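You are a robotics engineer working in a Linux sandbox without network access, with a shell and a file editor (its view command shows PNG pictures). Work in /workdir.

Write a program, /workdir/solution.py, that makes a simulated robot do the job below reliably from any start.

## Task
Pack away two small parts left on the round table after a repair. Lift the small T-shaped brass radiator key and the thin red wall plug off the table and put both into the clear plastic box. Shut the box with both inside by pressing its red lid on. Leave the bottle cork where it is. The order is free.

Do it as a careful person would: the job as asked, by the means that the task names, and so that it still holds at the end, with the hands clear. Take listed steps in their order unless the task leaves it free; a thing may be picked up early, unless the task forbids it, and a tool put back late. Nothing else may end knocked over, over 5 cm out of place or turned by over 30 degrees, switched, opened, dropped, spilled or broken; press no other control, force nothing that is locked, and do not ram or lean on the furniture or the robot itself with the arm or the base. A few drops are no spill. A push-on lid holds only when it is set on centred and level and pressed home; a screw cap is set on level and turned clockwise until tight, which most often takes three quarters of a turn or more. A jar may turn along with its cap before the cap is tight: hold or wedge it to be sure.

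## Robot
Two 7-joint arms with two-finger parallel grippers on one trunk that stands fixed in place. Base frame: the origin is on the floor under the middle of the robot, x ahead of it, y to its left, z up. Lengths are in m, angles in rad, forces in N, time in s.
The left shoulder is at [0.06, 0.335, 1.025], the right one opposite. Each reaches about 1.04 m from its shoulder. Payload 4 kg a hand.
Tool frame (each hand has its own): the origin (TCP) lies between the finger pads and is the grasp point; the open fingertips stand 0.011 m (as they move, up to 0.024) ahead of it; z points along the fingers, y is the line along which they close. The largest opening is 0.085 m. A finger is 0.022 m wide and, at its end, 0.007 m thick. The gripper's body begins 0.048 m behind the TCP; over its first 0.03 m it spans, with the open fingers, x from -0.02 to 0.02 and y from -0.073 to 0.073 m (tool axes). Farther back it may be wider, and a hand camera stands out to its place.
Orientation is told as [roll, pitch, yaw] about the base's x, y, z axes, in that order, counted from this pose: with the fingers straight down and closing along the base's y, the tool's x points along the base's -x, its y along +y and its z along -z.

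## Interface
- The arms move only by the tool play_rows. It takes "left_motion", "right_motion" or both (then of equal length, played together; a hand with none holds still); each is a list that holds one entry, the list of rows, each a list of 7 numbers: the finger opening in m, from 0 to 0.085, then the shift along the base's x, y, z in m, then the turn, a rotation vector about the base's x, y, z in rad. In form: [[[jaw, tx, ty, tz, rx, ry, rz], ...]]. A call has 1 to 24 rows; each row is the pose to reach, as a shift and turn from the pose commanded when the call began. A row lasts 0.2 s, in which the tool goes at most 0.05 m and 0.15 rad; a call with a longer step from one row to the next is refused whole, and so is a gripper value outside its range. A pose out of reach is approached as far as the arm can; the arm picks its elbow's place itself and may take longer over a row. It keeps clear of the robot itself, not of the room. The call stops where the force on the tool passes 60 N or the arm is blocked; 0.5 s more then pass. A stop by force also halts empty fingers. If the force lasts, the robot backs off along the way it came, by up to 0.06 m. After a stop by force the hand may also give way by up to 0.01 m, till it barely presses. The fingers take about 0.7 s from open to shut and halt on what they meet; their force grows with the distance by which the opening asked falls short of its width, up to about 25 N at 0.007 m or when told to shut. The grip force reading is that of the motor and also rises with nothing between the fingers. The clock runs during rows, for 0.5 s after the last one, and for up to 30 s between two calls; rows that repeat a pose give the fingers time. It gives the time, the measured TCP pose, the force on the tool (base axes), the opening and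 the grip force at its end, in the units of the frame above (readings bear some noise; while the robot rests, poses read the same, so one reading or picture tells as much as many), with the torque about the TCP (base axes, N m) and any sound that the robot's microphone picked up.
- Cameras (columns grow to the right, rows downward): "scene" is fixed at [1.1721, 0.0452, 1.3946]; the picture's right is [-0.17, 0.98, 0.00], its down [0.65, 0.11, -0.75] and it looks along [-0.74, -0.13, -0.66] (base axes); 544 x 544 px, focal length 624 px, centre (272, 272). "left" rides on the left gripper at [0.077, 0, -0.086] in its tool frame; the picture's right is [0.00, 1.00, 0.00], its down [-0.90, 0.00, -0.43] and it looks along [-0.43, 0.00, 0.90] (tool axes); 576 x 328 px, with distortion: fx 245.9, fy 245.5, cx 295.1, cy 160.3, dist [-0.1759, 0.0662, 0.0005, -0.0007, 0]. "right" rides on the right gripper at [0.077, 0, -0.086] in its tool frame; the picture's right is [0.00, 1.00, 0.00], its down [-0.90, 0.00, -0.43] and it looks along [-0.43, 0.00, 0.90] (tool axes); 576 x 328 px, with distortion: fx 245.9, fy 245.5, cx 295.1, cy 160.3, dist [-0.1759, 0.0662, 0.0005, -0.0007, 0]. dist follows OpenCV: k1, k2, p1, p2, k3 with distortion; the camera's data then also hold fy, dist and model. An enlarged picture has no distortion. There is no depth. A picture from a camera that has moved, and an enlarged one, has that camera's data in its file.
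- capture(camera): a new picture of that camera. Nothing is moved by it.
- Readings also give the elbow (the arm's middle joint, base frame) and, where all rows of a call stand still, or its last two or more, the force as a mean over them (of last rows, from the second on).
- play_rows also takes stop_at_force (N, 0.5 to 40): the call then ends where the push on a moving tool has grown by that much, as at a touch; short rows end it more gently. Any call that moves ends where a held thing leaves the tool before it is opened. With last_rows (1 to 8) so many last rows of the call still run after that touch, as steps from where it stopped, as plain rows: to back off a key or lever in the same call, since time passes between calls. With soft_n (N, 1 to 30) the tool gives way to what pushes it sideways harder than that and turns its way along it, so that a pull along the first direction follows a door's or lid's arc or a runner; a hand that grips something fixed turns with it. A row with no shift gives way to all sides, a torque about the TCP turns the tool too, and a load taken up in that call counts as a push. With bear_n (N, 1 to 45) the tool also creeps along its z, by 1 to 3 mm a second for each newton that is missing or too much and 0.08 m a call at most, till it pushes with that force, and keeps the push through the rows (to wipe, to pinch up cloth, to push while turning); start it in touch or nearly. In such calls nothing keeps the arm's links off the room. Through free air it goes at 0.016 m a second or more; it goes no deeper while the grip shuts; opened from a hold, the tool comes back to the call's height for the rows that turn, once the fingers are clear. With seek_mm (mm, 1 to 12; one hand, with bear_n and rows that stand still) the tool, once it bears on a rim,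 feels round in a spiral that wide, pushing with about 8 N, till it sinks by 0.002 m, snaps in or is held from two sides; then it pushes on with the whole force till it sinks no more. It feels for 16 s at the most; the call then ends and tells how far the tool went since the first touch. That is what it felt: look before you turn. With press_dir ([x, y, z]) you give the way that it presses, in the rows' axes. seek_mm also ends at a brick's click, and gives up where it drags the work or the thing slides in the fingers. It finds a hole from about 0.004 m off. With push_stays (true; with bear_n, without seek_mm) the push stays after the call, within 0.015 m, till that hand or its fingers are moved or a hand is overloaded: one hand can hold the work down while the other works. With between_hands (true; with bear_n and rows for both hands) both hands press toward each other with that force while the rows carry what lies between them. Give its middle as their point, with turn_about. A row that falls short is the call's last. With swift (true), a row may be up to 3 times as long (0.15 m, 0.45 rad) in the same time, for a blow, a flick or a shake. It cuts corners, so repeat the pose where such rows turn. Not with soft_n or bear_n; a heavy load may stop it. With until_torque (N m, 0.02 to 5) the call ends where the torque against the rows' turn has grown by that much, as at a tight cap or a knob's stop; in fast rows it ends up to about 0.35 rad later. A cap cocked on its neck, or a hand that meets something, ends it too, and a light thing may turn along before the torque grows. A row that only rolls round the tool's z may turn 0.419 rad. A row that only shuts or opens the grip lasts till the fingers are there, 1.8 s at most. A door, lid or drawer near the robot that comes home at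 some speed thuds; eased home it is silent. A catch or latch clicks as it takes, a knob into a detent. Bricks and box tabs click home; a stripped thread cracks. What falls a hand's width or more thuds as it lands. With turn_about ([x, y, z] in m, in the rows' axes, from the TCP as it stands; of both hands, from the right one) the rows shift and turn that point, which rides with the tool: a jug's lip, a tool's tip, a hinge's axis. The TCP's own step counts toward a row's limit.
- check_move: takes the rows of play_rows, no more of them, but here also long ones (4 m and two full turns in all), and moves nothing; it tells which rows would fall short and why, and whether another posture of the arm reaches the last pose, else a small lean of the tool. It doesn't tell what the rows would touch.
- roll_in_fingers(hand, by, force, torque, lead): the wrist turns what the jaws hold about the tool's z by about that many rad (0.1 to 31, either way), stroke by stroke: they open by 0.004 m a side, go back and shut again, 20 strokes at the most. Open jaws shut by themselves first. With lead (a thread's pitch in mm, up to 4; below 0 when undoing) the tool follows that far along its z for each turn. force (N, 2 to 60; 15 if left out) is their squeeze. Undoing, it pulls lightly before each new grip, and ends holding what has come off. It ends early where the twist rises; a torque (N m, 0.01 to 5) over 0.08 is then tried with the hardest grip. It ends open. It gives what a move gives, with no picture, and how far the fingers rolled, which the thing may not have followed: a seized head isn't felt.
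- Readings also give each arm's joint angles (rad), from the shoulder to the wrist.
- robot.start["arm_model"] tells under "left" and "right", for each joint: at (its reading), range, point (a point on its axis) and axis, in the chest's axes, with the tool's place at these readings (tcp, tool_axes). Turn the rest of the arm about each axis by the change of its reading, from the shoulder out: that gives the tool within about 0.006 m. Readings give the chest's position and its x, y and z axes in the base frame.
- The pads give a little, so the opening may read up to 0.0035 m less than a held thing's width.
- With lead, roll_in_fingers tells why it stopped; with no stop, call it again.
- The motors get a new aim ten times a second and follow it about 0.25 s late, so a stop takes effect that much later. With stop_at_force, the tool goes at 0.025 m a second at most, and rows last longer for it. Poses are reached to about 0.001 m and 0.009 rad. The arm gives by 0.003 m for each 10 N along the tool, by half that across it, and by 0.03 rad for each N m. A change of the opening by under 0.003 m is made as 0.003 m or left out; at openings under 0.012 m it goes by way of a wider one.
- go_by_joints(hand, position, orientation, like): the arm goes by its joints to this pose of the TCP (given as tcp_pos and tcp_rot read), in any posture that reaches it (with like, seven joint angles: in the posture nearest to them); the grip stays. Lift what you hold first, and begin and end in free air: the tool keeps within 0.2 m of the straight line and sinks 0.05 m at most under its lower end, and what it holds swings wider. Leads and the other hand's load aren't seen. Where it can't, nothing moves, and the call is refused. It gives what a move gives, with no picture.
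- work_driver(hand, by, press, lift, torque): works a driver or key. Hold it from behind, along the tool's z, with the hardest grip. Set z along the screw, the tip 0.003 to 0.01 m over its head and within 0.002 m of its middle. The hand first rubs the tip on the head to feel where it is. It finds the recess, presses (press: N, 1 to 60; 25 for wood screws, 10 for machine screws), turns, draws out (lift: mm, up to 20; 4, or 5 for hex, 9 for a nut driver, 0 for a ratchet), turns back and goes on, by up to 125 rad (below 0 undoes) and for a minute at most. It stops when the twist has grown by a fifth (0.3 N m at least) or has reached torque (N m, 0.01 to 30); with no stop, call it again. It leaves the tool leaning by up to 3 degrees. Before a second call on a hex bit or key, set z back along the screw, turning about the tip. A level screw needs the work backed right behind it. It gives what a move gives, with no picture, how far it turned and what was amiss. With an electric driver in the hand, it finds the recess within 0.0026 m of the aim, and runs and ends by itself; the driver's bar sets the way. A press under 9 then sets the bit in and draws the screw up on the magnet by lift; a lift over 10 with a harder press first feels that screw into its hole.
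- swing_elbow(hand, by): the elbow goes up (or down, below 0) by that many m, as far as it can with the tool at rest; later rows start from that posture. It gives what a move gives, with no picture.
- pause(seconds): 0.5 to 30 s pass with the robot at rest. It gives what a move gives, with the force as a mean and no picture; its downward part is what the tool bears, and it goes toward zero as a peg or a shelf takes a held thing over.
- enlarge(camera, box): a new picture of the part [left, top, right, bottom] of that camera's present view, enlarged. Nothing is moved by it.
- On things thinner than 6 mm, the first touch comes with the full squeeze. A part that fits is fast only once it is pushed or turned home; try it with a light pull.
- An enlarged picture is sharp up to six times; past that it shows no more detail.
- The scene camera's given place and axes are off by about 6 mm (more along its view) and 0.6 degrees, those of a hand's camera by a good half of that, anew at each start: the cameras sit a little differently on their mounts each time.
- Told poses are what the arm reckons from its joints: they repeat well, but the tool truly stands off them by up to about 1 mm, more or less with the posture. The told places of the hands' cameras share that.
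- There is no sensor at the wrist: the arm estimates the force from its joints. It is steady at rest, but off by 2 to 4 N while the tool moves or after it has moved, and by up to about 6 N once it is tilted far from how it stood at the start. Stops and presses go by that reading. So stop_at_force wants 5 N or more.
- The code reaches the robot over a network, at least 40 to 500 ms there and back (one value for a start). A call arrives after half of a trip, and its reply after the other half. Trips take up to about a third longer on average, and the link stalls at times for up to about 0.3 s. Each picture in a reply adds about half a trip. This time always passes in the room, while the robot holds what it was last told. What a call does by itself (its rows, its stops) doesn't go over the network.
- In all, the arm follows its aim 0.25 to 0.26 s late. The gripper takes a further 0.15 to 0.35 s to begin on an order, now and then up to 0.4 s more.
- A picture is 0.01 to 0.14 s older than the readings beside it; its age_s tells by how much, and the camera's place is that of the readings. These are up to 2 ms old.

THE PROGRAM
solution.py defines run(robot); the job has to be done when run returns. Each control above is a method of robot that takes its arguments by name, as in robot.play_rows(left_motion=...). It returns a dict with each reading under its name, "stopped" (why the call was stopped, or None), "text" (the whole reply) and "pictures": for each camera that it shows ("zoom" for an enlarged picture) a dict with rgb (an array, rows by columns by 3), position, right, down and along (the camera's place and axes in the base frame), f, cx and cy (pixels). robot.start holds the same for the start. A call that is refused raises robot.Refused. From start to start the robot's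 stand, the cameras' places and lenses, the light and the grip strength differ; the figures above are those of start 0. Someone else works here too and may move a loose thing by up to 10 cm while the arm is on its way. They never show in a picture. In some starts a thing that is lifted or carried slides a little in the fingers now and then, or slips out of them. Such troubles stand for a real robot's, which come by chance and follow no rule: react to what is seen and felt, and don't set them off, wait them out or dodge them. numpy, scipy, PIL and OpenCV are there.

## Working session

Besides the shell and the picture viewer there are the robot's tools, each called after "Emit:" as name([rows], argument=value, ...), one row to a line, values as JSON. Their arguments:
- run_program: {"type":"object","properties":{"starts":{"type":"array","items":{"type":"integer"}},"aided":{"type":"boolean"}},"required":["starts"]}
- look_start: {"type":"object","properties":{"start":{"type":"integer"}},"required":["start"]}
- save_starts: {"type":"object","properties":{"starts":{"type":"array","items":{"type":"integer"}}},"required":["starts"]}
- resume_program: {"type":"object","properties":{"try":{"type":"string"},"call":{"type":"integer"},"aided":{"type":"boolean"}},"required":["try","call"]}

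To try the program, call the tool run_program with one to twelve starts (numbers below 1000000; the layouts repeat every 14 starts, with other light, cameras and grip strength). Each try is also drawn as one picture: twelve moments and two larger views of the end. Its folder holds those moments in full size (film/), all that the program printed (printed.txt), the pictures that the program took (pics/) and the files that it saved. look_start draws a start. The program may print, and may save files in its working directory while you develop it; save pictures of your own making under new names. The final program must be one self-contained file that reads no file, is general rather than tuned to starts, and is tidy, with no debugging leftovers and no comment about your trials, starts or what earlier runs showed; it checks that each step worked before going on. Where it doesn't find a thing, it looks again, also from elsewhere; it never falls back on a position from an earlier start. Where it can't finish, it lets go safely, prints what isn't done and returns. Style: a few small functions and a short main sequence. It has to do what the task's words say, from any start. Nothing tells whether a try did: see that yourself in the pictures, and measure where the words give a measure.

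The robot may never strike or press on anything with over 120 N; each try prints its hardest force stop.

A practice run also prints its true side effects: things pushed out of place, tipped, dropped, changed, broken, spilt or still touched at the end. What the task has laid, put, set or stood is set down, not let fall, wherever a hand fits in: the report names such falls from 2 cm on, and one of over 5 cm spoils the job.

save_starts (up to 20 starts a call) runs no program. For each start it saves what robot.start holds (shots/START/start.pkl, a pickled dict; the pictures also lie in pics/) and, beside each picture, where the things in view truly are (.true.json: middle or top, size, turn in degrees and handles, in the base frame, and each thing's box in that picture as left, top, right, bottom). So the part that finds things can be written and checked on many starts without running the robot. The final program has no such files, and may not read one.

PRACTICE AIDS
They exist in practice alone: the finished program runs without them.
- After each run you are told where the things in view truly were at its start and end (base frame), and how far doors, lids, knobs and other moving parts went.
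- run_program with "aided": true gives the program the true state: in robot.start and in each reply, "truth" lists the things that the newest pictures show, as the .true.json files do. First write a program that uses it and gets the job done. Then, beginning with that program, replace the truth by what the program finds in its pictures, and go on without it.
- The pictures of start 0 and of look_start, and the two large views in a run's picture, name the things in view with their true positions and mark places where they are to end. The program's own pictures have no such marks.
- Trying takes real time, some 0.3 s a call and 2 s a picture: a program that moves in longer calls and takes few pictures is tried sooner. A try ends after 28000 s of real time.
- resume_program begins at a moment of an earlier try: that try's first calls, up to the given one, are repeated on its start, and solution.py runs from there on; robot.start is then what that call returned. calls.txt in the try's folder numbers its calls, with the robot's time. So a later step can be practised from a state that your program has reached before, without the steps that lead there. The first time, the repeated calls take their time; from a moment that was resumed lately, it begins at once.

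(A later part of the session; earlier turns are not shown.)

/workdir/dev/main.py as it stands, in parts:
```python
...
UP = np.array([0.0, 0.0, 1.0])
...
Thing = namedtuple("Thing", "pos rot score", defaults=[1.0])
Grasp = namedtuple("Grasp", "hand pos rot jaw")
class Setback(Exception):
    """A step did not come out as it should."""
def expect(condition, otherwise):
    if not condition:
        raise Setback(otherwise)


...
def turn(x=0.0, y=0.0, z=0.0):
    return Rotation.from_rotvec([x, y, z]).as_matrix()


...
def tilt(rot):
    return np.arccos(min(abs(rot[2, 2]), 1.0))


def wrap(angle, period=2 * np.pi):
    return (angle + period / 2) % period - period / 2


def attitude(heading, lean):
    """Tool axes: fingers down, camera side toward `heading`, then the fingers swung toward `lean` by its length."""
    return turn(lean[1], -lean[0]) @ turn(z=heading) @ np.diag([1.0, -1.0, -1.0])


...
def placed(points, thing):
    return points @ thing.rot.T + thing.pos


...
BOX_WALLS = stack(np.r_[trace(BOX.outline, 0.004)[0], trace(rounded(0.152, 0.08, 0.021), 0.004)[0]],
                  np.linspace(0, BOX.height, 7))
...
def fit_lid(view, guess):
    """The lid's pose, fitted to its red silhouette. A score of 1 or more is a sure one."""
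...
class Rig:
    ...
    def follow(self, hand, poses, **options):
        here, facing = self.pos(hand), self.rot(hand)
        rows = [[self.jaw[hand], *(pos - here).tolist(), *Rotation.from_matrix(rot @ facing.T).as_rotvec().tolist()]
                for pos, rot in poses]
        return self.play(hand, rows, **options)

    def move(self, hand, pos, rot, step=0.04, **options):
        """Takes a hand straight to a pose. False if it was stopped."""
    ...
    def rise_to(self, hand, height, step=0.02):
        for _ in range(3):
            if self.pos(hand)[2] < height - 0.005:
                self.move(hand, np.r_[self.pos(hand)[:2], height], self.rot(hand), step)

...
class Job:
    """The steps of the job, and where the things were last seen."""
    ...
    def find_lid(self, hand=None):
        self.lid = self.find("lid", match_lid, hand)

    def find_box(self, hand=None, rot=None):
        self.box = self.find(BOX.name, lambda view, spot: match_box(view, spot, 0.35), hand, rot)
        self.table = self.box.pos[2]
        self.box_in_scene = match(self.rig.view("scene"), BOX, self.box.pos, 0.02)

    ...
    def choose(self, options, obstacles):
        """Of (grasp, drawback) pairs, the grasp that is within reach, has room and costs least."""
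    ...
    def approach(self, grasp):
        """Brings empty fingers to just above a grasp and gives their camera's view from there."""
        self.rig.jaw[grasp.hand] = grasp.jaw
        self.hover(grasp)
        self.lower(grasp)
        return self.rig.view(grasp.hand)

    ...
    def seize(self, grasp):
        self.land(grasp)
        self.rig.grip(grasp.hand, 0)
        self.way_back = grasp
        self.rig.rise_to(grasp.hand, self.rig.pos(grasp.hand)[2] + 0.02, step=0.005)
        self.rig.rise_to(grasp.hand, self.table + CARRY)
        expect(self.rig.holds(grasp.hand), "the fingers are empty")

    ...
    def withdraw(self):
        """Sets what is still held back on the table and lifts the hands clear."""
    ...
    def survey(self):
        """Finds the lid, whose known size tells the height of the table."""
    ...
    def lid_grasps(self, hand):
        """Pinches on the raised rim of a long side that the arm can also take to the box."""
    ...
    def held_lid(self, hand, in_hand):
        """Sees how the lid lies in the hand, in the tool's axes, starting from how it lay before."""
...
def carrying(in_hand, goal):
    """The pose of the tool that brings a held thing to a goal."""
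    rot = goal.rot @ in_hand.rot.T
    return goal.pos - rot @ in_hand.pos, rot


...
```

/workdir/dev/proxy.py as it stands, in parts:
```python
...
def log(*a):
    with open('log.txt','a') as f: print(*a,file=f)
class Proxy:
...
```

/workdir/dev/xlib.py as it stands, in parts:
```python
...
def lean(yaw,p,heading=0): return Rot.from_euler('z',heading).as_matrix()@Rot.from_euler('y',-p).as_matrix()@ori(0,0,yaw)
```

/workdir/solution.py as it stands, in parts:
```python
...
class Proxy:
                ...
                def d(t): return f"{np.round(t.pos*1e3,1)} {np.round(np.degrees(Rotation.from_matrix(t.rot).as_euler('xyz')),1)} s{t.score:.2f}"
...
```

```bash
cd /workdir && cat > dev/lg.sh <<'EOF'
#!/bin/bash
# lg.sh rundir from to
cut -c1-330 /workdir/runs/$1/log.txt | awk -v a=$2 -v b=$3 '/^#/{n=substr($1,2)+0} n>=a && n<=b' | grep -v -e '>> withdraw' -e '>> approach' -e '^#[0-9]* capture [a-z]* [a-z_]* $' | sed -e 's/stopped in row/row/; s/ (\(left\|right\) hand): TOUCH.*/T/' -e "$4" | cut -c1-240
EOF
chmod +x dev/lg.sh; dev/lg.sh 013_start5 93 200 's/ key\[[^ ]*//; s/ plug\[[^ ]*//'
```

```text
#93 179.4 l [0.7049,0.1165,0.9483] [0.002,0.283,2.815] F[3.1,-1.2,-1.1] w0.0848  
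>> find_lid
#95 183.7 l [0.4602,0.3349,1.0232] [0.002,0.504,-3.14] F[2.2,0.1,0.4] w0.0848  
#96 186.4 r [0.723,-0.1356,0.9468] [0.0,0.291,-2.853] F[-2.1,-0.4,-0.1] w0.0852  
   lid [ 770.6 -121.9  759.3] [-2.4 -2.1 -0.2] s2.02
>> put_lid_on
>> find_box
#98 190.4 r [0.6715,0.1008,0.9376] [-0.003,0.452,-3.142] F[-0.5,0.5,0.3] w0.0852  
   box [750.1  96.3 748.1] [ 0.   0.  -0.1] s1.30 scene [756.1  90.3 748.1] [0. 0. 0.] s1.27
#101 194.8 r [0.7598,-0.1619,0.8628] [0.047,0.485,-3.117] F[1.1,2.2,-0.7] w0.0295  
#102 197.8 r [0.7605,-0.1633,0.8104] [0.051,0.484,-3.126] F[-1.3,0.2,1.9] w0.0295  
>> seize
#104 201.0 r [0.7617,-0.1631,0.794] [0.044,0.492,-3.128] F[-2.1,0.2,2.9] w0.0295 lid[0.77,-0.12,0.763]y0t3 ['row 8T
#105 202.7 r [0.7609,-0.1628,0.7946] [0.047,0.487,-3.126] F[-2.3,0.8,3.8] w0.012 lid[0.769,-0.121,0.764]y0t4 
#106 204.6 r [0.7606,-0.1636,0.813] [0.049,0.485,-3.126] F[-0.2,0.6,-1.9] w0.012 lid[0.769,-0.122,0.782]y0t4 
#107 206.2 r [0.7604,-0.1632,0.8629] [0.049,0.484,-3.126] F[-1.5,1.4,-0.4] w0.012 lid[0.768,-0.121,0.832]y0t4 
>> held_lid
#108 capture right held_lid lid[0.769,-0.121,0.833]y0t4
   lid [ 769.  -121.2  829.5] [-0.7 -3.8 -0.4] s1.38
>> check_box_stayed
#110 208.7 r [0.7602,-0.1635,0.8756] [0.049,0.485,-3.126] F[0.5,0.3,0.0] w0.012 lid[0.768,-0.121,0.845]y0t4 
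#111 211.8 r [0.7438,0.0544,0.8752] [0.033,0.422,-3.122] F[-0.2,0.1,-0.4] w0.012 lid[0.749,0.096,0.839]y1t4 
>> held_lid
#112 capture right held_lid lid[0.749,0.096,0.84]y1t4
   lid [750.   95.6 836.4] [-5.8  0.7  1. ] s1.30
>> seat
#113 214.8 r [0.7487,0.0444,0.8706] [-0.185,0.379,3.053] F[0.0,0.7,0.7] w0.012 lid[0.754,0.092,0.843]y0t8 
#114 217.7 r [0.7495,0.0424,0.8488] [-0.182,0.391,3.052] F[-0.3,-0.6,0.6] w0.012 lid[0.755,0.09,0.822]y0t7 
#115 223.6 r [0.7361,0.0626,0.8428] [-0.082,0.438,3.091] F[-2.1,-1.4,5.4] w0.012 box[0.743,0.108,0.781]y0t1 lid[0.743,0.108,0.811]y0t2 
>> held_lid
#116 capture right held_lid lid[0.743,0.108,0.811]y0t1
   lid [743.5 107.8 808. ] [-0.2  0.2 -0.4] s1.17
>> release
#117 226.5 r [0.736,0.0625,0.8422] [-0.079,0.438,3.091] F[-1.0,1.1,0.0] w0.0223 box[0.743,0.108,0.78]y0t0 lid[0.743,0.109,0.811]y0t0 
#118 228.4 r [0.735,0.0633,0.8576] [-0.079,0.438,3.091] F[0.1,1.1,-1.4] w0.0223  
#119 230.5 r [0.7352,0.0631,0.8823] [-0.079,0.43,3.093] F[-0.2,0.0,-1.4] w0.0223  
>> find_lid
#120 233.5 r [0.7022,0.0822,0.9445] [0.0,0.288,-2.564] F[-1.1,0.7,-0.2] w0.0852  
   lid [744.8 107.9 805.4] [-6.6  0.3 -0.2] s1.65
>> put_lid_on
#122 237.2 r [0.7349,0.0692,0.8825] [0.129,0.494,-3.08] F[-1.7,0.5,-0.3] w0.03  
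#123 239.1 r [0.7347,0.0693,0.8594] [0.129,0.494,-3.08] F[-0.1,0.3,1.1] w0.03  
>> seize
#125 242.1 r [0.7354,0.0698,0.8431] [0.131,0.489,-3.084] F[-1.6,0.2,1.9] w0.03 box[0.743,0.109,0.78]y0t0 lid[0.744,0.109,0.811]y0t0 ['row 7T
#126 244.3 r [0.7343,0.0703,0.8443] [0.131,0.49,-3.084] F[-0.9,1.3,2.8] w0.0 box[0.743,0.107,0.782]y0t3 lid[0.743,0.104,0.812]y0t3 
#127 245.7 r [0.7344,0.0693,0.8565] [0.131,0.49,-3.084] F[-1.3,0.7,-1.0] w0.0 box[0.743,0.104,0.78]y0t0 lid[0.742,0.103,0.811]y0t0 ['row 4 (right hand): the held thing left the tool; the commanded pose is now the measured one']
#128 247.1 r [0.7343,0.0691,0.8647] [0.131,0.489,-3.084] F[-0.4,0.6,-2.2] w0.0  
!! seize Setback('the fingers are empty')
!! put_lid_on Setback('the fingers are empty')
#129 248.2 r [0.7341,0.0688,0.882] [0.131,0.487,-3.086] F[1.0,0.5,-0.8] w0.0  
>> find_lid
#130 251.5 r [0.7031,0.0816,0.9427] [-0.002,0.293,-2.568] F[-1.2,-0.6,-0.4] w0.0852  
   lid [744.1 101.8 804.8] [-5.   0.4  0.3] s1.63
>> put_lid_on
#132 254.7 r [0.7359,0.0621,0.8814] [0.099,0.438,-3.093] F[-0.2,0.3,-0.5] w0.0304  
#133 256.6 r [0.7351,0.063,0.8582] [0.096,0.445,-3.093] F[0.3,-0.3,2.0] w0.0304  
>> seize
#135 259.7 r [0.7348,0.0632,0.8427] [0.094,0.445,-3.094] F[-0.5,-0.3,1.5] w0.0304 box[0.743,0.103,0.78]y0t0 lid[0.742,0.104,0.811]y1t0 ['row 8T
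#136 261.6 r [0.7346,0.0629,0.8429] [0.094,0.447,-3.093] F[-0.1,0.8,2.7] w0.012 box[0.743,0.104,0.781]y0t1 lid[0.743,0.104,0.811]y0t1 
#137 263.5 r [0.7351,0.0629,0.8623] [0.094,0.445,-3.094] F[0.4,0.4,-3.0] w0.012 box[0.742,0.103,0.78]y0t0 lid[0.743,0.103,0.83]y0t1 
>> held_lid
   lid [743.5 102.9 826.7] [-1.8 -0.3 -0.7] s1.21
!! put_lid_on Setback('the lid lay askew and goes back on the table first')
#139 265.5 r [0.7347,0.0627,0.8826] [0.094,0.445,-3.094] F[-0.4,-0.2,-1.9] w0.012 lid[0.743,0.103,0.851]y0t1 
#140 268.9 r [0.7616,-0.1613,0.8829] [0.112,0.476,-3.082] F[-0.8,0.6,-1.1] w0.012 lid[0.771,-0.122,0.847]y0t5 
#141 274.9 r [0.7619,-0.1615,0.7966] [0.103,0.48,-3.079] F[-0.1,0.5,1.7] w0.0 lid[0.772,-0.125,0.772]y-1t15 ['row 24T
>> release
#142 276.6 r [0.7613,-0.1608,0.796] [0.108,0.471,-3.075] F[-0.7,-0.6,1.2] w0.01 lid[0.772,-0.123,0.765]y-1t5 
#143 278.7 r [0.7611,-0.1609,0.8159] [0.108,0.473,-3.075] F[0.1,0.2,-1.9] w0.01 lid[0.772,-0.123,0.763]y0t3 
#144 280.4 r [0.7612,-0.161,0.883] [0.108,0.471,-3.075] F[0.7,0.7,1.1] w0.01  
>> find_lid
#145 283.6 r [0.7033,0.0738,0.9445] [0.002,0.295,-2.574] F[-1.1,1.2,1.3] w0.0852  
#147 287.3 r [0.7421,-0.1483,0.9431] [-0.002,0.284,-2.878] F[0.5,-0.6,0.7] w0.0852  
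   lid [ 772.8 -124.7  759.3] [-0.1 -2.3 -0.5] s1.72
>> put_lid_on
>> find_box
#149 291.2 r [0.6707,0.0951,0.9336] [-0.003,0.456,-3.138] F[-0.1,1.5,-1.2] w0.0852  
   box [743.1 101.6 747.2] [ 0.   0.  -0.5] s1.30 scene [749.1  95.6 747.2] [0. 0. 0.] s1.27
#152 295.7 r [0.7617,-0.1663,0.8622] [0.0,0.485,3.133] F[-0.8,0.8,-0.6] w0.0304  
#153 299.6 r [0.7614,-0.1657,0.8084] [0.011,0.491,3.135] F[-0.7,0.5,2.3] w0.0304  
>> seize
#155 302.6 r [0.7618,-0.166,0.7936] [0.005,0.496,3.131] F[-1.4,0.6,0.9] w0.0304  ['row 7T
#156 304.6 r [0.7615,-0.1653,0.794] [0.004,0.497,3.131] F[-0.9,0.8,2.7] w0.012 lid[0.772,-0.122,0.764]y0t4 
#157 306.5 r [0.7615,-0.166,0.8129] [0.005,0.496,3.133] F[-0.2,0.6,-2.0] w0.012 lid[0.772,-0.123,0.783]y0t3 
#158 308.1 r [0.7614,-0.1665,0.8616] [0.005,0.496,3.133] F[0.8,0.7,-1.3] w0.012 lid[0.772,-0.124,0.831]y0t3 
>> held_lid
#159 capture right held_lid lid[0.772,-0.124,0.832]y0t3
   lid [ 772.1 -124.2  828.5] [-1.2 -3.6 -0.6] s1.31
>> check_box_stayed
#160 capture scene check_box_stayed lid[0.772,-0.124,0.831]y0t3
#161 310.6 r [0.7617,-0.1661,0.8743] [0.005,0.496,3.131] F[0.0,0.7,-0.5] w0.012 lid[0.772,-0.123,0.844]y0t3 
#162 314.1 r [0.7342,0.0585,0.8736] [-0.021,0.426,3.121] F[-1.1,-0.2,-0.6] w0.012 lid[0.743,0.102,0.844]y0t2 
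>> held_lid
   lid [742.7 102.1 841. ] [-0.2  0.4 -0.7] s1.32
>> seat
#164 316.2 r [0.7411,0.0505,0.8681] [-0.133,0.391,3.081] F[-2.2,0.0,-0.9] w0.012 lid[0.748,0.097,0.842]y0t8 
#165 318.4 r [0.7407,0.0482,0.8457] [-0.131,0.391,3.081] F[-1.6,0.0,1.6] w0.012 lid[0.748,0.095,0.82]y0t8 
#166 324.1 r [0.728,0.0707,0.8408] [-0.023,0.442,3.123] F[-0.4,-1.7,6.3] w0.012 box[0.737,0.114,0.78]y0t0 lid[0.737,0.114,0.811]y0t2 
>> held_lid
   lid [737.1 114.  807.8] [ 0.1 -0.5 -0.6] s1.26
>> release
#168 327.4 r [0.7279,0.0709,0.8423] [-0.021,0.442,3.122] F[0.2,-0.6,0.7] w0.0216 lid[0.737,0.114,0.811]y0t0 
#169 329.4 r [0.7267,0.0712,0.8549] [-0.024,0.436,3.123] F[0.1,0.8,-2.1] w0.0216 box[0.736,0.114,0.78]y0t0 lid[0.736,0.114,0.811]y-1t0 
#170 330.7 r [0.7267,0.0706,0.8622] [-0.024,0.434,3.122] F[-0.8,0.7,-2.3] w0.0216  
#171 332.1 r [0.7268,0.0708,0.8823] [-0.024,0.434,3.12] F[-1.4,0.3,-1.6] w0.0216  
>> find_lid
#172 334.4 r [0.6966,0.087,0.9428] [0.004,0.292,-2.55] F[-0.1,1.6,-1.5] w0.0852  
   lid [737.7 113.3 805.3] [-5.   0.2 -0.6] s1.64
>> put_lid_on
#174 337.8 r [0.7271,0.0752,0.8805] [0.094,0.449,-3.11] F[-0.8,0.4,-0.1] w0.0295  
#175 339.7 r [0.728,0.0728,0.8588] [0.099,0.442,-3.108] F[-1.4,1.0,3.3] w0.0295  
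>> seize
#177 343.0 r [0.7282,0.0737,0.8425] [0.091,0.445,-3.109] F[1.1,0.0,1.7] w0.0295 lid[0.736,0.114,0.811]y0t0 ['row 9T
#178 344.9 r [0.7271,0.0739,0.8423] [0.093,0.445,-3.115] F[0.2,0.7,2.7] w0.012 box[0.736,0.115,0.78]y-1t0 lid[0.736,0.115,0.811]y-1t0 
#179 346.9 r [0.7277,0.0745,0.8619] [0.093,0.445,-3.117] F[-0.9,0.7,-1.2] w0.012 lid[0.737,0.115,0.83]y-1t0 
>> held_lid
   lid [737.3 114.6 826.4] [-2.2 -0.1 -1.3] s1.28
!! put_lid_on Setback('the lid lay askew and goes back on the table first')
#181 349.0 r [0.7273,0.0742,0.8814] [0.092,0.443,-3.117] F[-0.5,0.3,-2.4] w0.012 lid[0.737,0.115,0.849]y-1t0 
#182 352.5 r [0.7629,-0.1655,0.8815] [0.06,0.489,-3.115] F[-0.7,0.8,0.9] w0.012 lid[0.773,-0.124,0.851]y0t3 
#183 358.5 r [0.7629,-0.1659,0.7939] [0.047,0.488,-3.121] F[-1.2,0.3,1.7] w0.012 lid[0.773,-0.124,0.764]y0t4 ['row 24T
>> release
#184 360.4 r [0.7628,-0.1659,0.7943] [0.051,0.482,-3.119] F[-0.9,0.5,1.1] w0.0216 lid[0.773,-0.12,0.764]y-1t3 
#185 362.3 r [0.7621,-0.166,0.8141] [0.051,0.482,-3.119] F[-1.1,0.3,-1.8] w0.0216 lid[0.773,-0.12,0.763]y-1t3 
#186 364.2 r [0.7625,-0.166,0.882] [0.051,0.482,-3.119] F[-0.4,1.4,-0.3] w0.0216  
>> find_lid
#187 367.6 r [0.6963,0.0855,0.9427] [0.003,0.293,-2.555] F[-1.3,-0.2,-1.0] w0.0852  
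#189 370.5 r [0.7425,-0.1488,0.9433] [-0.005,0.292,-2.869] F[-0.6,1.3,-0.3] w0.0852  
   lid [ 773.7 -121.9  759.2] [-0.  -2.  -1.1] s1.87
>> put_lid_on
>> find_box
#191 374.4 r [0.6644,0.1022,0.9321] [0.003,0.443,3.128] F[-0.8,0.5,-1.2] w0.0852  
   box [736.7 113.3 747.1] [ 0.   0.  -1.3] s1.30 scene [742.7 107.3 747.1] [0. 0. 0.] s1.27
#194 379.1 r [0.7624,-0.1632,0.8615] [-0.002,0.489,3.119] F[-1.5,1.1,-0.2] w0.03  
#195 382.9 r [0.7623,-0.1637,0.8098] [0.005,0.484,3.121] F[-1.4,1.1,1.0] w0.03  
>> seize
#197 385.9 r [0.7627,-0.1631,0.7936] [0.002,0.485,3.121] F[-2.1,1.7,2.2] w0.03  ['row 7T
#198 387.8 r [0.7629,-0.1633,0.7944] [0.0,0.487,3.121] F[-2.9,1.2,3.9] w0.012 lid[0.773,-0.121,0.764]y-1t3 
#199 389.8 r [0.7629,-0.1632,0.8132] [0.002,0.485,3.121] F[-2.3,2.0,-1.5] w0.012 lid[0.773,-0.121,0.783]y-1t3 
#200 391.4 r [0.7626,-0.1638,0.8617] [0.002,0.483,3.121] F[-0.5,1.9,0.0] w0.0 lid[0.774,-0.128,0.763]y-3t3 ['row 3 (right hand): the held thing left the tool; the commanded pose is now the measured one']
!! seize Setback('the fingers are empty')
!! put_lid_on Setback('the fingers are empty')
```

```bash
cd /workdir && for s in 0 1 2 3 4; do echo "== $s"; dev/lg.sh 013_start$s 0 300 '' | awk '/>> put_lid_on/{exit} {print}' | grep -A4 -e '>> check_box' -e '>> release' | grep -v -e '^--' -e '>>' -e '   box' -e 'w0.085' | cut -c1-200; done
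```

```text
== 0
#40 capture scene check_box_stayed key[0.777,-0.009,0.841]y-91t17
#41 73.2 l [0.7704,0.0016,0.7933] [-0.269,0.129,1.555] F[1.5,0.5,0.7] w0.028 key[0.776,-0.008,0.775]y-91t17 
#42 74.9 l [0.7709,0.0012,0.7827] [-0.267,0.129,1.555] F[0.2,0.6,1.5] w0.028 key[0.776,-0.009,0.765]y-91t17 ['row 6T
#43 76.3 l [0.7705,0.0011,0.7831] [-0.269,0.129,1.555] F[2.0,0.2,1.3] w0.038 box[0.745,-0.002,0.78]y0t0 key[0.774,-0.009,0.758]y-90t0 
#44 78.0 l [0.77,0.0007,0.8024] [-0.269,0.129,1.555] F[0.6,-0.1,-2.9] w0.038  
#45 79.3 l [0.77,0.0009,0.8796] [-0.267,0.129,1.555] F[1.1,0.6,-1.4] w0.038  
#69 capture scene check_box_stayed plug[0.789,-0.007,0.839]y92t20
#70 121.0 r [0.7829,-0.006,0.7949] [0.323,0.147,-1.552] F[0.8,0.5,1.5] w0.0068 plug[0.789,-0.008,0.774]y91t20 
#71 122.5 r [0.7827,-0.0051,0.7852] [0.321,0.148,-1.552] F[1.0,0.9,2.8] w0.0068 plug[0.789,-0.007,0.765]y91t20 ['row 4T
#72 123.9 r [0.7833,-0.005,0.7868] [0.323,0.148,-1.551] F[1.6,1.2,4.3] w0.0168 key[0.771,-0.009,0.758]y-90t0 plug[0.795,-0.005,0.757]y89t90 
#73 125.5 r [0.7829,-0.0052,0.8054] [0.321,0.148,-1.551] F[0.9,1.6,-0.1] w0.0172 key[0.769,-0.009,0.758]y-90t0 
#74 126.9 r [0.783,-0.0048,0.8806] [0.321,0.148,-1.551] F[1.7,0.2,1.0] w0.0172  
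== 1
#31 62.8 l [0.6986,0.0481,0.8011] [-0.042,0.021,1.575] F[-0.8,-0.6,0.7] w0.0279 key[0.7,0.041,0.782]y-90t3 
#32 65.3 l [0.6985,0.0484,0.7785] [-0.042,0.021,1.575] F[0.6,-1.9,3.1] w0.0279 key[0.7,0.041,0.759]y-90t3 ['row 9T
#33 66.9 l [0.6974,0.0488,0.7785] [-0.042,0.021,1.575] F[0.5,-1.9,1.2] w0.0381 key[0.699,0.041,0.758]y-90t0 
#34 68.8 l [0.6978,0.0485,0.7988] [-0.042,0.021,1.575] F[-0.1,0.1,-1.1] w0.0381  
#35 70.7 l [0.6983,0.0492,0.8859] [-0.042,0.021,1.575] F[-0.1,-0.9,0.4] w0.0381  
#71 capture scene check_box_stayed plug[0.725,0.046,0.845]y-90t6
#72 135.3 l [0.7222,0.0489,0.8006] [-0.089,0.04,1.571] F[-0.2,-1.1,2.0] w0.0068 plug[0.724,0.046,0.78]y-90t6 
#73 137.8 l [0.7217,0.0485,0.7789] [-0.089,0.04,1.571] F[-0.1,-1.9,1.1] w0.0068 plug[0.724,0.046,0.759]y-90t6 ['row 8T
#74 139.4 l [0.7222,0.0487,0.7791] [-0.089,0.038,1.571] F[0.3,-1.8,1.9] w0.0167 box[0.696,0.048,0.78]y0t0 key[0.695,0.041,0.758]y-89t0 plug[0.721,0.046,0.758]y-90t0 
#75 142.0 l [0.7216,0.0485,0.7986] [-0.089,0.04,1.571] F[1.1,-2.8,0.4] w0.0167 key[0.694,0.041,0.758]y-89t0 plug[0.721,0.046,0.757]y-90t0 
#76 143.8 l [0.7216,0.0489,0.8854] [-0.089,0.04,1.573] F[0.5,-2.2,-1.7] w0.0167  
== 2
#31 55.8 l [0.7506,0.0971,0.7966] [-0.092,0.031,1.567] F[-0.5,-0.6,-0.2] w0.0281 key[0.752,0.091,0.777]y-90t6 
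#32 57.8 l [0.7507,0.0977,0.7799] [-0.1,0.032,1.567] F[-2.6,0.2,0.3] w0.0281 key[0.753,0.092,0.76]y-90t6 ['row 7T
#33 59.1 l [0.7505,0.0977,0.7796] [-0.1,0.032,1.567] F[-2.2,0.1,-0.3] w0.0377 key[0.753,0.091,0.758]y-90t0 
#34 60.7 l [0.7506,0.0978,0.8] [-0.101,0.032,1.567] F[-2.1,-0.5,-0.5] w0.0377  
#35 62.3 l [0.7506,0.0977,0.8806] [-0.1,0.029,1.567] F[-1.2,-1.3,-2.8] w0.0377  
#57 91.5 l [0.7797,0.0976,0.7963] [-0.19,0.066,1.567] F[1.6,-0.2,-0.8] w0.0067 plug[0.784,0.097,0.776]y-90t12 
#58 93.6 l [0.7806,0.0973,0.78] [-0.192,0.066,1.567] F[0.9,-1.0,-0.5] w0.0067 plug[0.784,0.097,0.759]y-90t12 ['row 7T
#59 95.2 l [0.7798,0.0972,0.7807] [-0.192,0.066,1.567] F[1.1,-1.3,1.1] w0.0168 box[0.745,0.098,0.78]y0t0 key[0.749,0.091,0.758]y-90t0 plug[0.78,0.097,0.757]y-89t0 
#60 96.7 l [0.7803,0.0978,0.8002] [-0.192,0.066,1.567] F[0.7,-1.2,-2.2] w0.0168  
#61 98.5 l [0.7802,0.0976,0.8809] [-0.192,0.066,1.567] F[-1.2,-0.2,-0.1] w0.0168  
== 3
#42 capture scene check_box_stayed key[0.775,-0.006,0.852]y-91t17
#43 81.8 l [0.7699,-0.003,0.8046] [-0.269,0.125,1.541] F[-1.2,3.4,0.8] w0.0281 key[0.775,-0.006,0.786]y-92t17 
#44 84.2 l [0.7706,-0.0032,0.7827] [-0.277,0.124,1.539] F[-1.1,4.3,1.2] w0.0281 key[0.776,-0.006,0.764]y-92t17 ['row 9T
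#45 85.7 l [0.7699,-0.0027,0.783] [-0.279,0.131,1.539] F[0.0,4.6,2.1] w0.0375 box[0.745,-0.001,0.78]y0t0 key[0.773,-0.006,0.758]y-90t0 
#46 87.3 l [0.7699,-0.0035,0.8023] [-0.279,0.131,1.539] F[-1.8,3.8,-0.3] w0.0375  
#47 89.0 l [0.7692,-0.0033,0.8899] [-0.279,0.131,1.539] F[0.2,1.9,0.2] w0.0375  
#71 capture scene check_box_stayed plug[0.78,-0.005,0.851]y91t17
#72 135.9 r [0.7741,-0.0054,0.8047] [0.271,0.131,-1.555] F[1.7,0.2,0.8] w0.0069 plug[0.779,-0.005,0.784]y91t17 
#73 137.9 r [0.7743,-0.0047,0.7886] [0.272,0.131,-1.555] F[0.5,1.1,1.6] w0.0069 plug[0.78,-0.004,0.767]y91t18 ['row 7T
#74 139.4 r [0.7746,-0.0047,0.7899] [0.272,0.131,-1.555] F[1.5,1.0,3.6] w0.0168 key[0.769,-0.006,0.758]y-90t0 plug[0.779,-0.005,0.762]y93t15 
#75 141.0 r [0.7742,-0.0046,0.8088] [0.271,0.131,-1.555] F[1.2,0.1,0.0] w0.0168 key[0.768,-0.006,0.758]y-90t0 plug[0.779,-0.006,0.762]y93t15 
#76 142.7 r [0.7739,-0.0043,0.89] [0.271,0.131,-1.555] F[1.5,1.3,0.0] w0.0168  
== 4
#31 64.2 l [0.7,0.0476,0.8008] [-0.046,0.019,1.569] F[1.7,1.0,0.9] w0.028 key[0.701,0.042,0.781]y-90t3 
#32 66.6 l [0.7004,0.0479,0.7786] [-0.046,0.019,1.569] F[0.8,0.1,0.8] w0.028 key[0.701,0.042,0.759]y-90t3 ['row 9T
#33 68.1 l [0.7007,0.0468,0.7786] [-0.046,0.019,1.569] F[0.7,0.4,0.9] w0.038 key[0.702,0.041,0.758]y-90t0 
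#34 70.0 l [0.7006,0.0472,0.7986] [-0.046,0.019,1.569] F[1.2,0.6,-0.1] w0.038  
#35 71.9 l [0.7006,0.0474,0.8846] [-0.046,0.019,1.569] F[0.4,0.0,0.6] w0.038  
#70 capture scene check_box_stayed plug[0.733,0.053,0.845]y91t14
#71 135.0 r [0.7286,0.0462,0.8] [0.215,0.122,-1.553] F[-1.0,-0.3,1.1] w0.0068 plug[0.733,0.053,0.78]y91t14 
#72 137.4 r [0.729,0.047,0.7803] [0.222,0.126,-1.552] F[-0.8,0.2,1.0] w0.0068 box[0.701,0.048,0.78]y0t0 plug[0.734,0.053,0.761]y91t15 ['row 9T
#73 139.0 r [0.7288,0.0466,0.7811] [0.223,0.126,-1.552] F[0.3,0.7,2.2] w0.0168 box[0.695,0.048,0.78]y0t0 key[0.697,0.041,0.758]y-90t0 plug[0.73,0.054,0.757]y91t0 
#74 140.8 r [0.729,0.0471,0.7997] [0.223,0.126,-1.552] F[-0.9,-0.7,-1.6] w0.0168 key[0.696,0.041,0.758]y-90t0 plug[0.73,0.053,0.757]y91t0 
#75 142.6 r [0.7287,0.0471,0.8845] [0.222,0.126,-1.553] F[-0.6,0.2,-1.2] w0.0168  
```

```bash
cd /workdir && cat > dev/e10.py <<'EOF'

VAR = dict(
 A=(1, [(5,5,24,.1,.04),(5,5,3,.1,.04,6),(5,-3,3,.1,.04,4),(-3,-6,3,.1,.04,4),(-7,-11,3,0,0,10),(-8,-12.5,-4,0,0,5)]),
 B=(1, [(5,5,24,.09,.06),(5,5,2,.09,.06,6),(-4,-4,2,.09,.06,6),(-8,-8,2,0,0,12),(-9,-9,-4,0,0,5)]),
 C=(1, [(5,5,24,.13,.06),(5,5,2,.13,.06,6),(-4,-4,2,.13,.06,6),(-8,-7,2,.13,0,8),(-8,-11,2,0,0,8),(-8,-12,-4,0,0,4)]),
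 D=(-1, [(5,5,24,.1,.05),(5,5,2,.1,.05,6),(5,-3,2,.1,.05,4),(-3,-4,2,.1,.05,4),(-8,-9,2,0,0,10),(-9.5,-10.5,-4,0,0,5)]),
 E=(1, [(0,13,24,.3,0),(0,13,3,.3,0,6),(0,-4,3,.3,0,10),(0,-9,2,0,0,12),(0,-10,-4,0,0,4)]),
)
def run(robot):
    rng=np.random.default_rng(int(robot.start['left_tcp_pos'][0]*1e4)*7+int(robot.start['right_tcp_pos'][0]*1e4))
    P=Proxy(robot); job=Job(P); rig=job.rig; hand='right'
    job.last_seen['lid']=np.array([0.75,-0.17]); job.last_seen['box']=np.array([0.73,0.05])
    job.survey(); job.find_box(hand, attitude(0,(0.45,0)))
    def tp(n): t=P.truth[n]; return np.array(t['centre']), wrap(np.radians(t['yaw']),np.pi)
    def state():
        b,by=tp('food box'); l,ly=tp('lid'); d=turn(z=-by)@(l-np.r_[b[:2],0.811])*1e3
        return f"({d[0]:.0f},{d[1]:.0f},{d[2]:.0f})y{np.degrees(ly-by):.0f}t{P.truth['lid']['tilt']}/{P.truth['food box']['tilt']}"
    home=tp('food box')[0]; names=list(VAR); k0=rng.integers(len(names)); n=0
    for pick in range(5):
        try:
            job.find_lid(hand); job.lid_home=job.lid
            if job.lid.pos[2]>0.785: print('lid not on table'); break
            grasp=job.choose(job.lid_grasps(hand), placed(BOX_WALLS, job.box))
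            lid=fit_lid(job.approach(grasp), job.lid)
            lt=tp('lid')[0]; bias=lid.pos-lt
            in_hand=Thing((job.lid.pos-grasp.pos)@grasp.rot, grasp.rot.T@job.lid.rot)
            job.seize(Grasp(hand,*carrying(in_hand,lid),0.03))
            while n<12:
                in_hand=job.held_lid(hand,in_hand)
                expect(abs(job.lid.rot[2,1])<0.2 and abs(tilt(rig.rot(hand)@in_hand.rot.T@np.eye(3))-0)<9,'pivoted')
                b,by=tp('food box'); err=rng.uniform(-1,1,3)*[2.5,2.5,1]; dyaw=rng.uniform(-0.015,0.015)
                seat=Thing(np.r_[b[:2],0.811]+bias+err*1e-3, turn(z=by+dyaw))
                pos,rot=carrying(in_hand,seat)
                rig.rise_to(hand,pos[2]+0.033); rig.move(hand,pos+0.033*UP,rot,step=0.02)
                in_hand=job.held_lid(hand,in_hand)
                name=names[(k0+n)%len(names)]; n+=1
                side,keys=VAR[name]; corner=np.array([1,-side,1.])
                def pose(x,y,z,r,p):
                    pivot=corner*[0.075,0.038,0]; lean=turn(-r*corner[1],p)
                    return carrying(in_hand,Thing(placed(corner*[x,y,z]/1000+pivot-lean@pivot,seat),seat.rot@lean))
                out=f"{name} e{np.round(err,1)} {dyaw:.3f} "
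                rig.move(hand,*pose(*keys[0]),step=0.01)
                for a,c in zip(keys,keys[1:]):
                    ok=rig.follow(hand,[pose(*k) for k in np.linspace(a[:5],c[:5],c[5]+1)[1:]],stop_at_force=10)
                    out+=('' if ok else '!')+state()+' '
                good=tp('lid')[0][2]<0.8125 and P.truth['lid']['tilt']<3
                old=in_hand; in_hand=job.held_lid(hand,in_hand)
                out+=f"vis z{(job.lid.pos[2]-lid.pos[2])*1e3:.1f} t{np.degrees(tilt(job.lid.rot)):.1f} "+('OK' if good else 'FAIL')
                if good:
                    back=home-tp('food box')[0]; back[2]=0
                    rig.move(hand,rig.pos(hand)+back+0.001*UP,rig.rot(hand),step=0.003); out+=' back'+state()
                print(out)
                rig.move(hand,rig.pos(hand)+0.033*UP,rig.rot(hand),step=0.005)
                if not good: raise Setback('regrasp')
            break
        except Setback as e:
            if str(e)!='regrasp': print('setback',e)
            job.withdraw()
EOF
cat dev/main.py dev/proxy.py dev/e10.py > solution.py; python -c "import solution"
```

```text
(no output)
```

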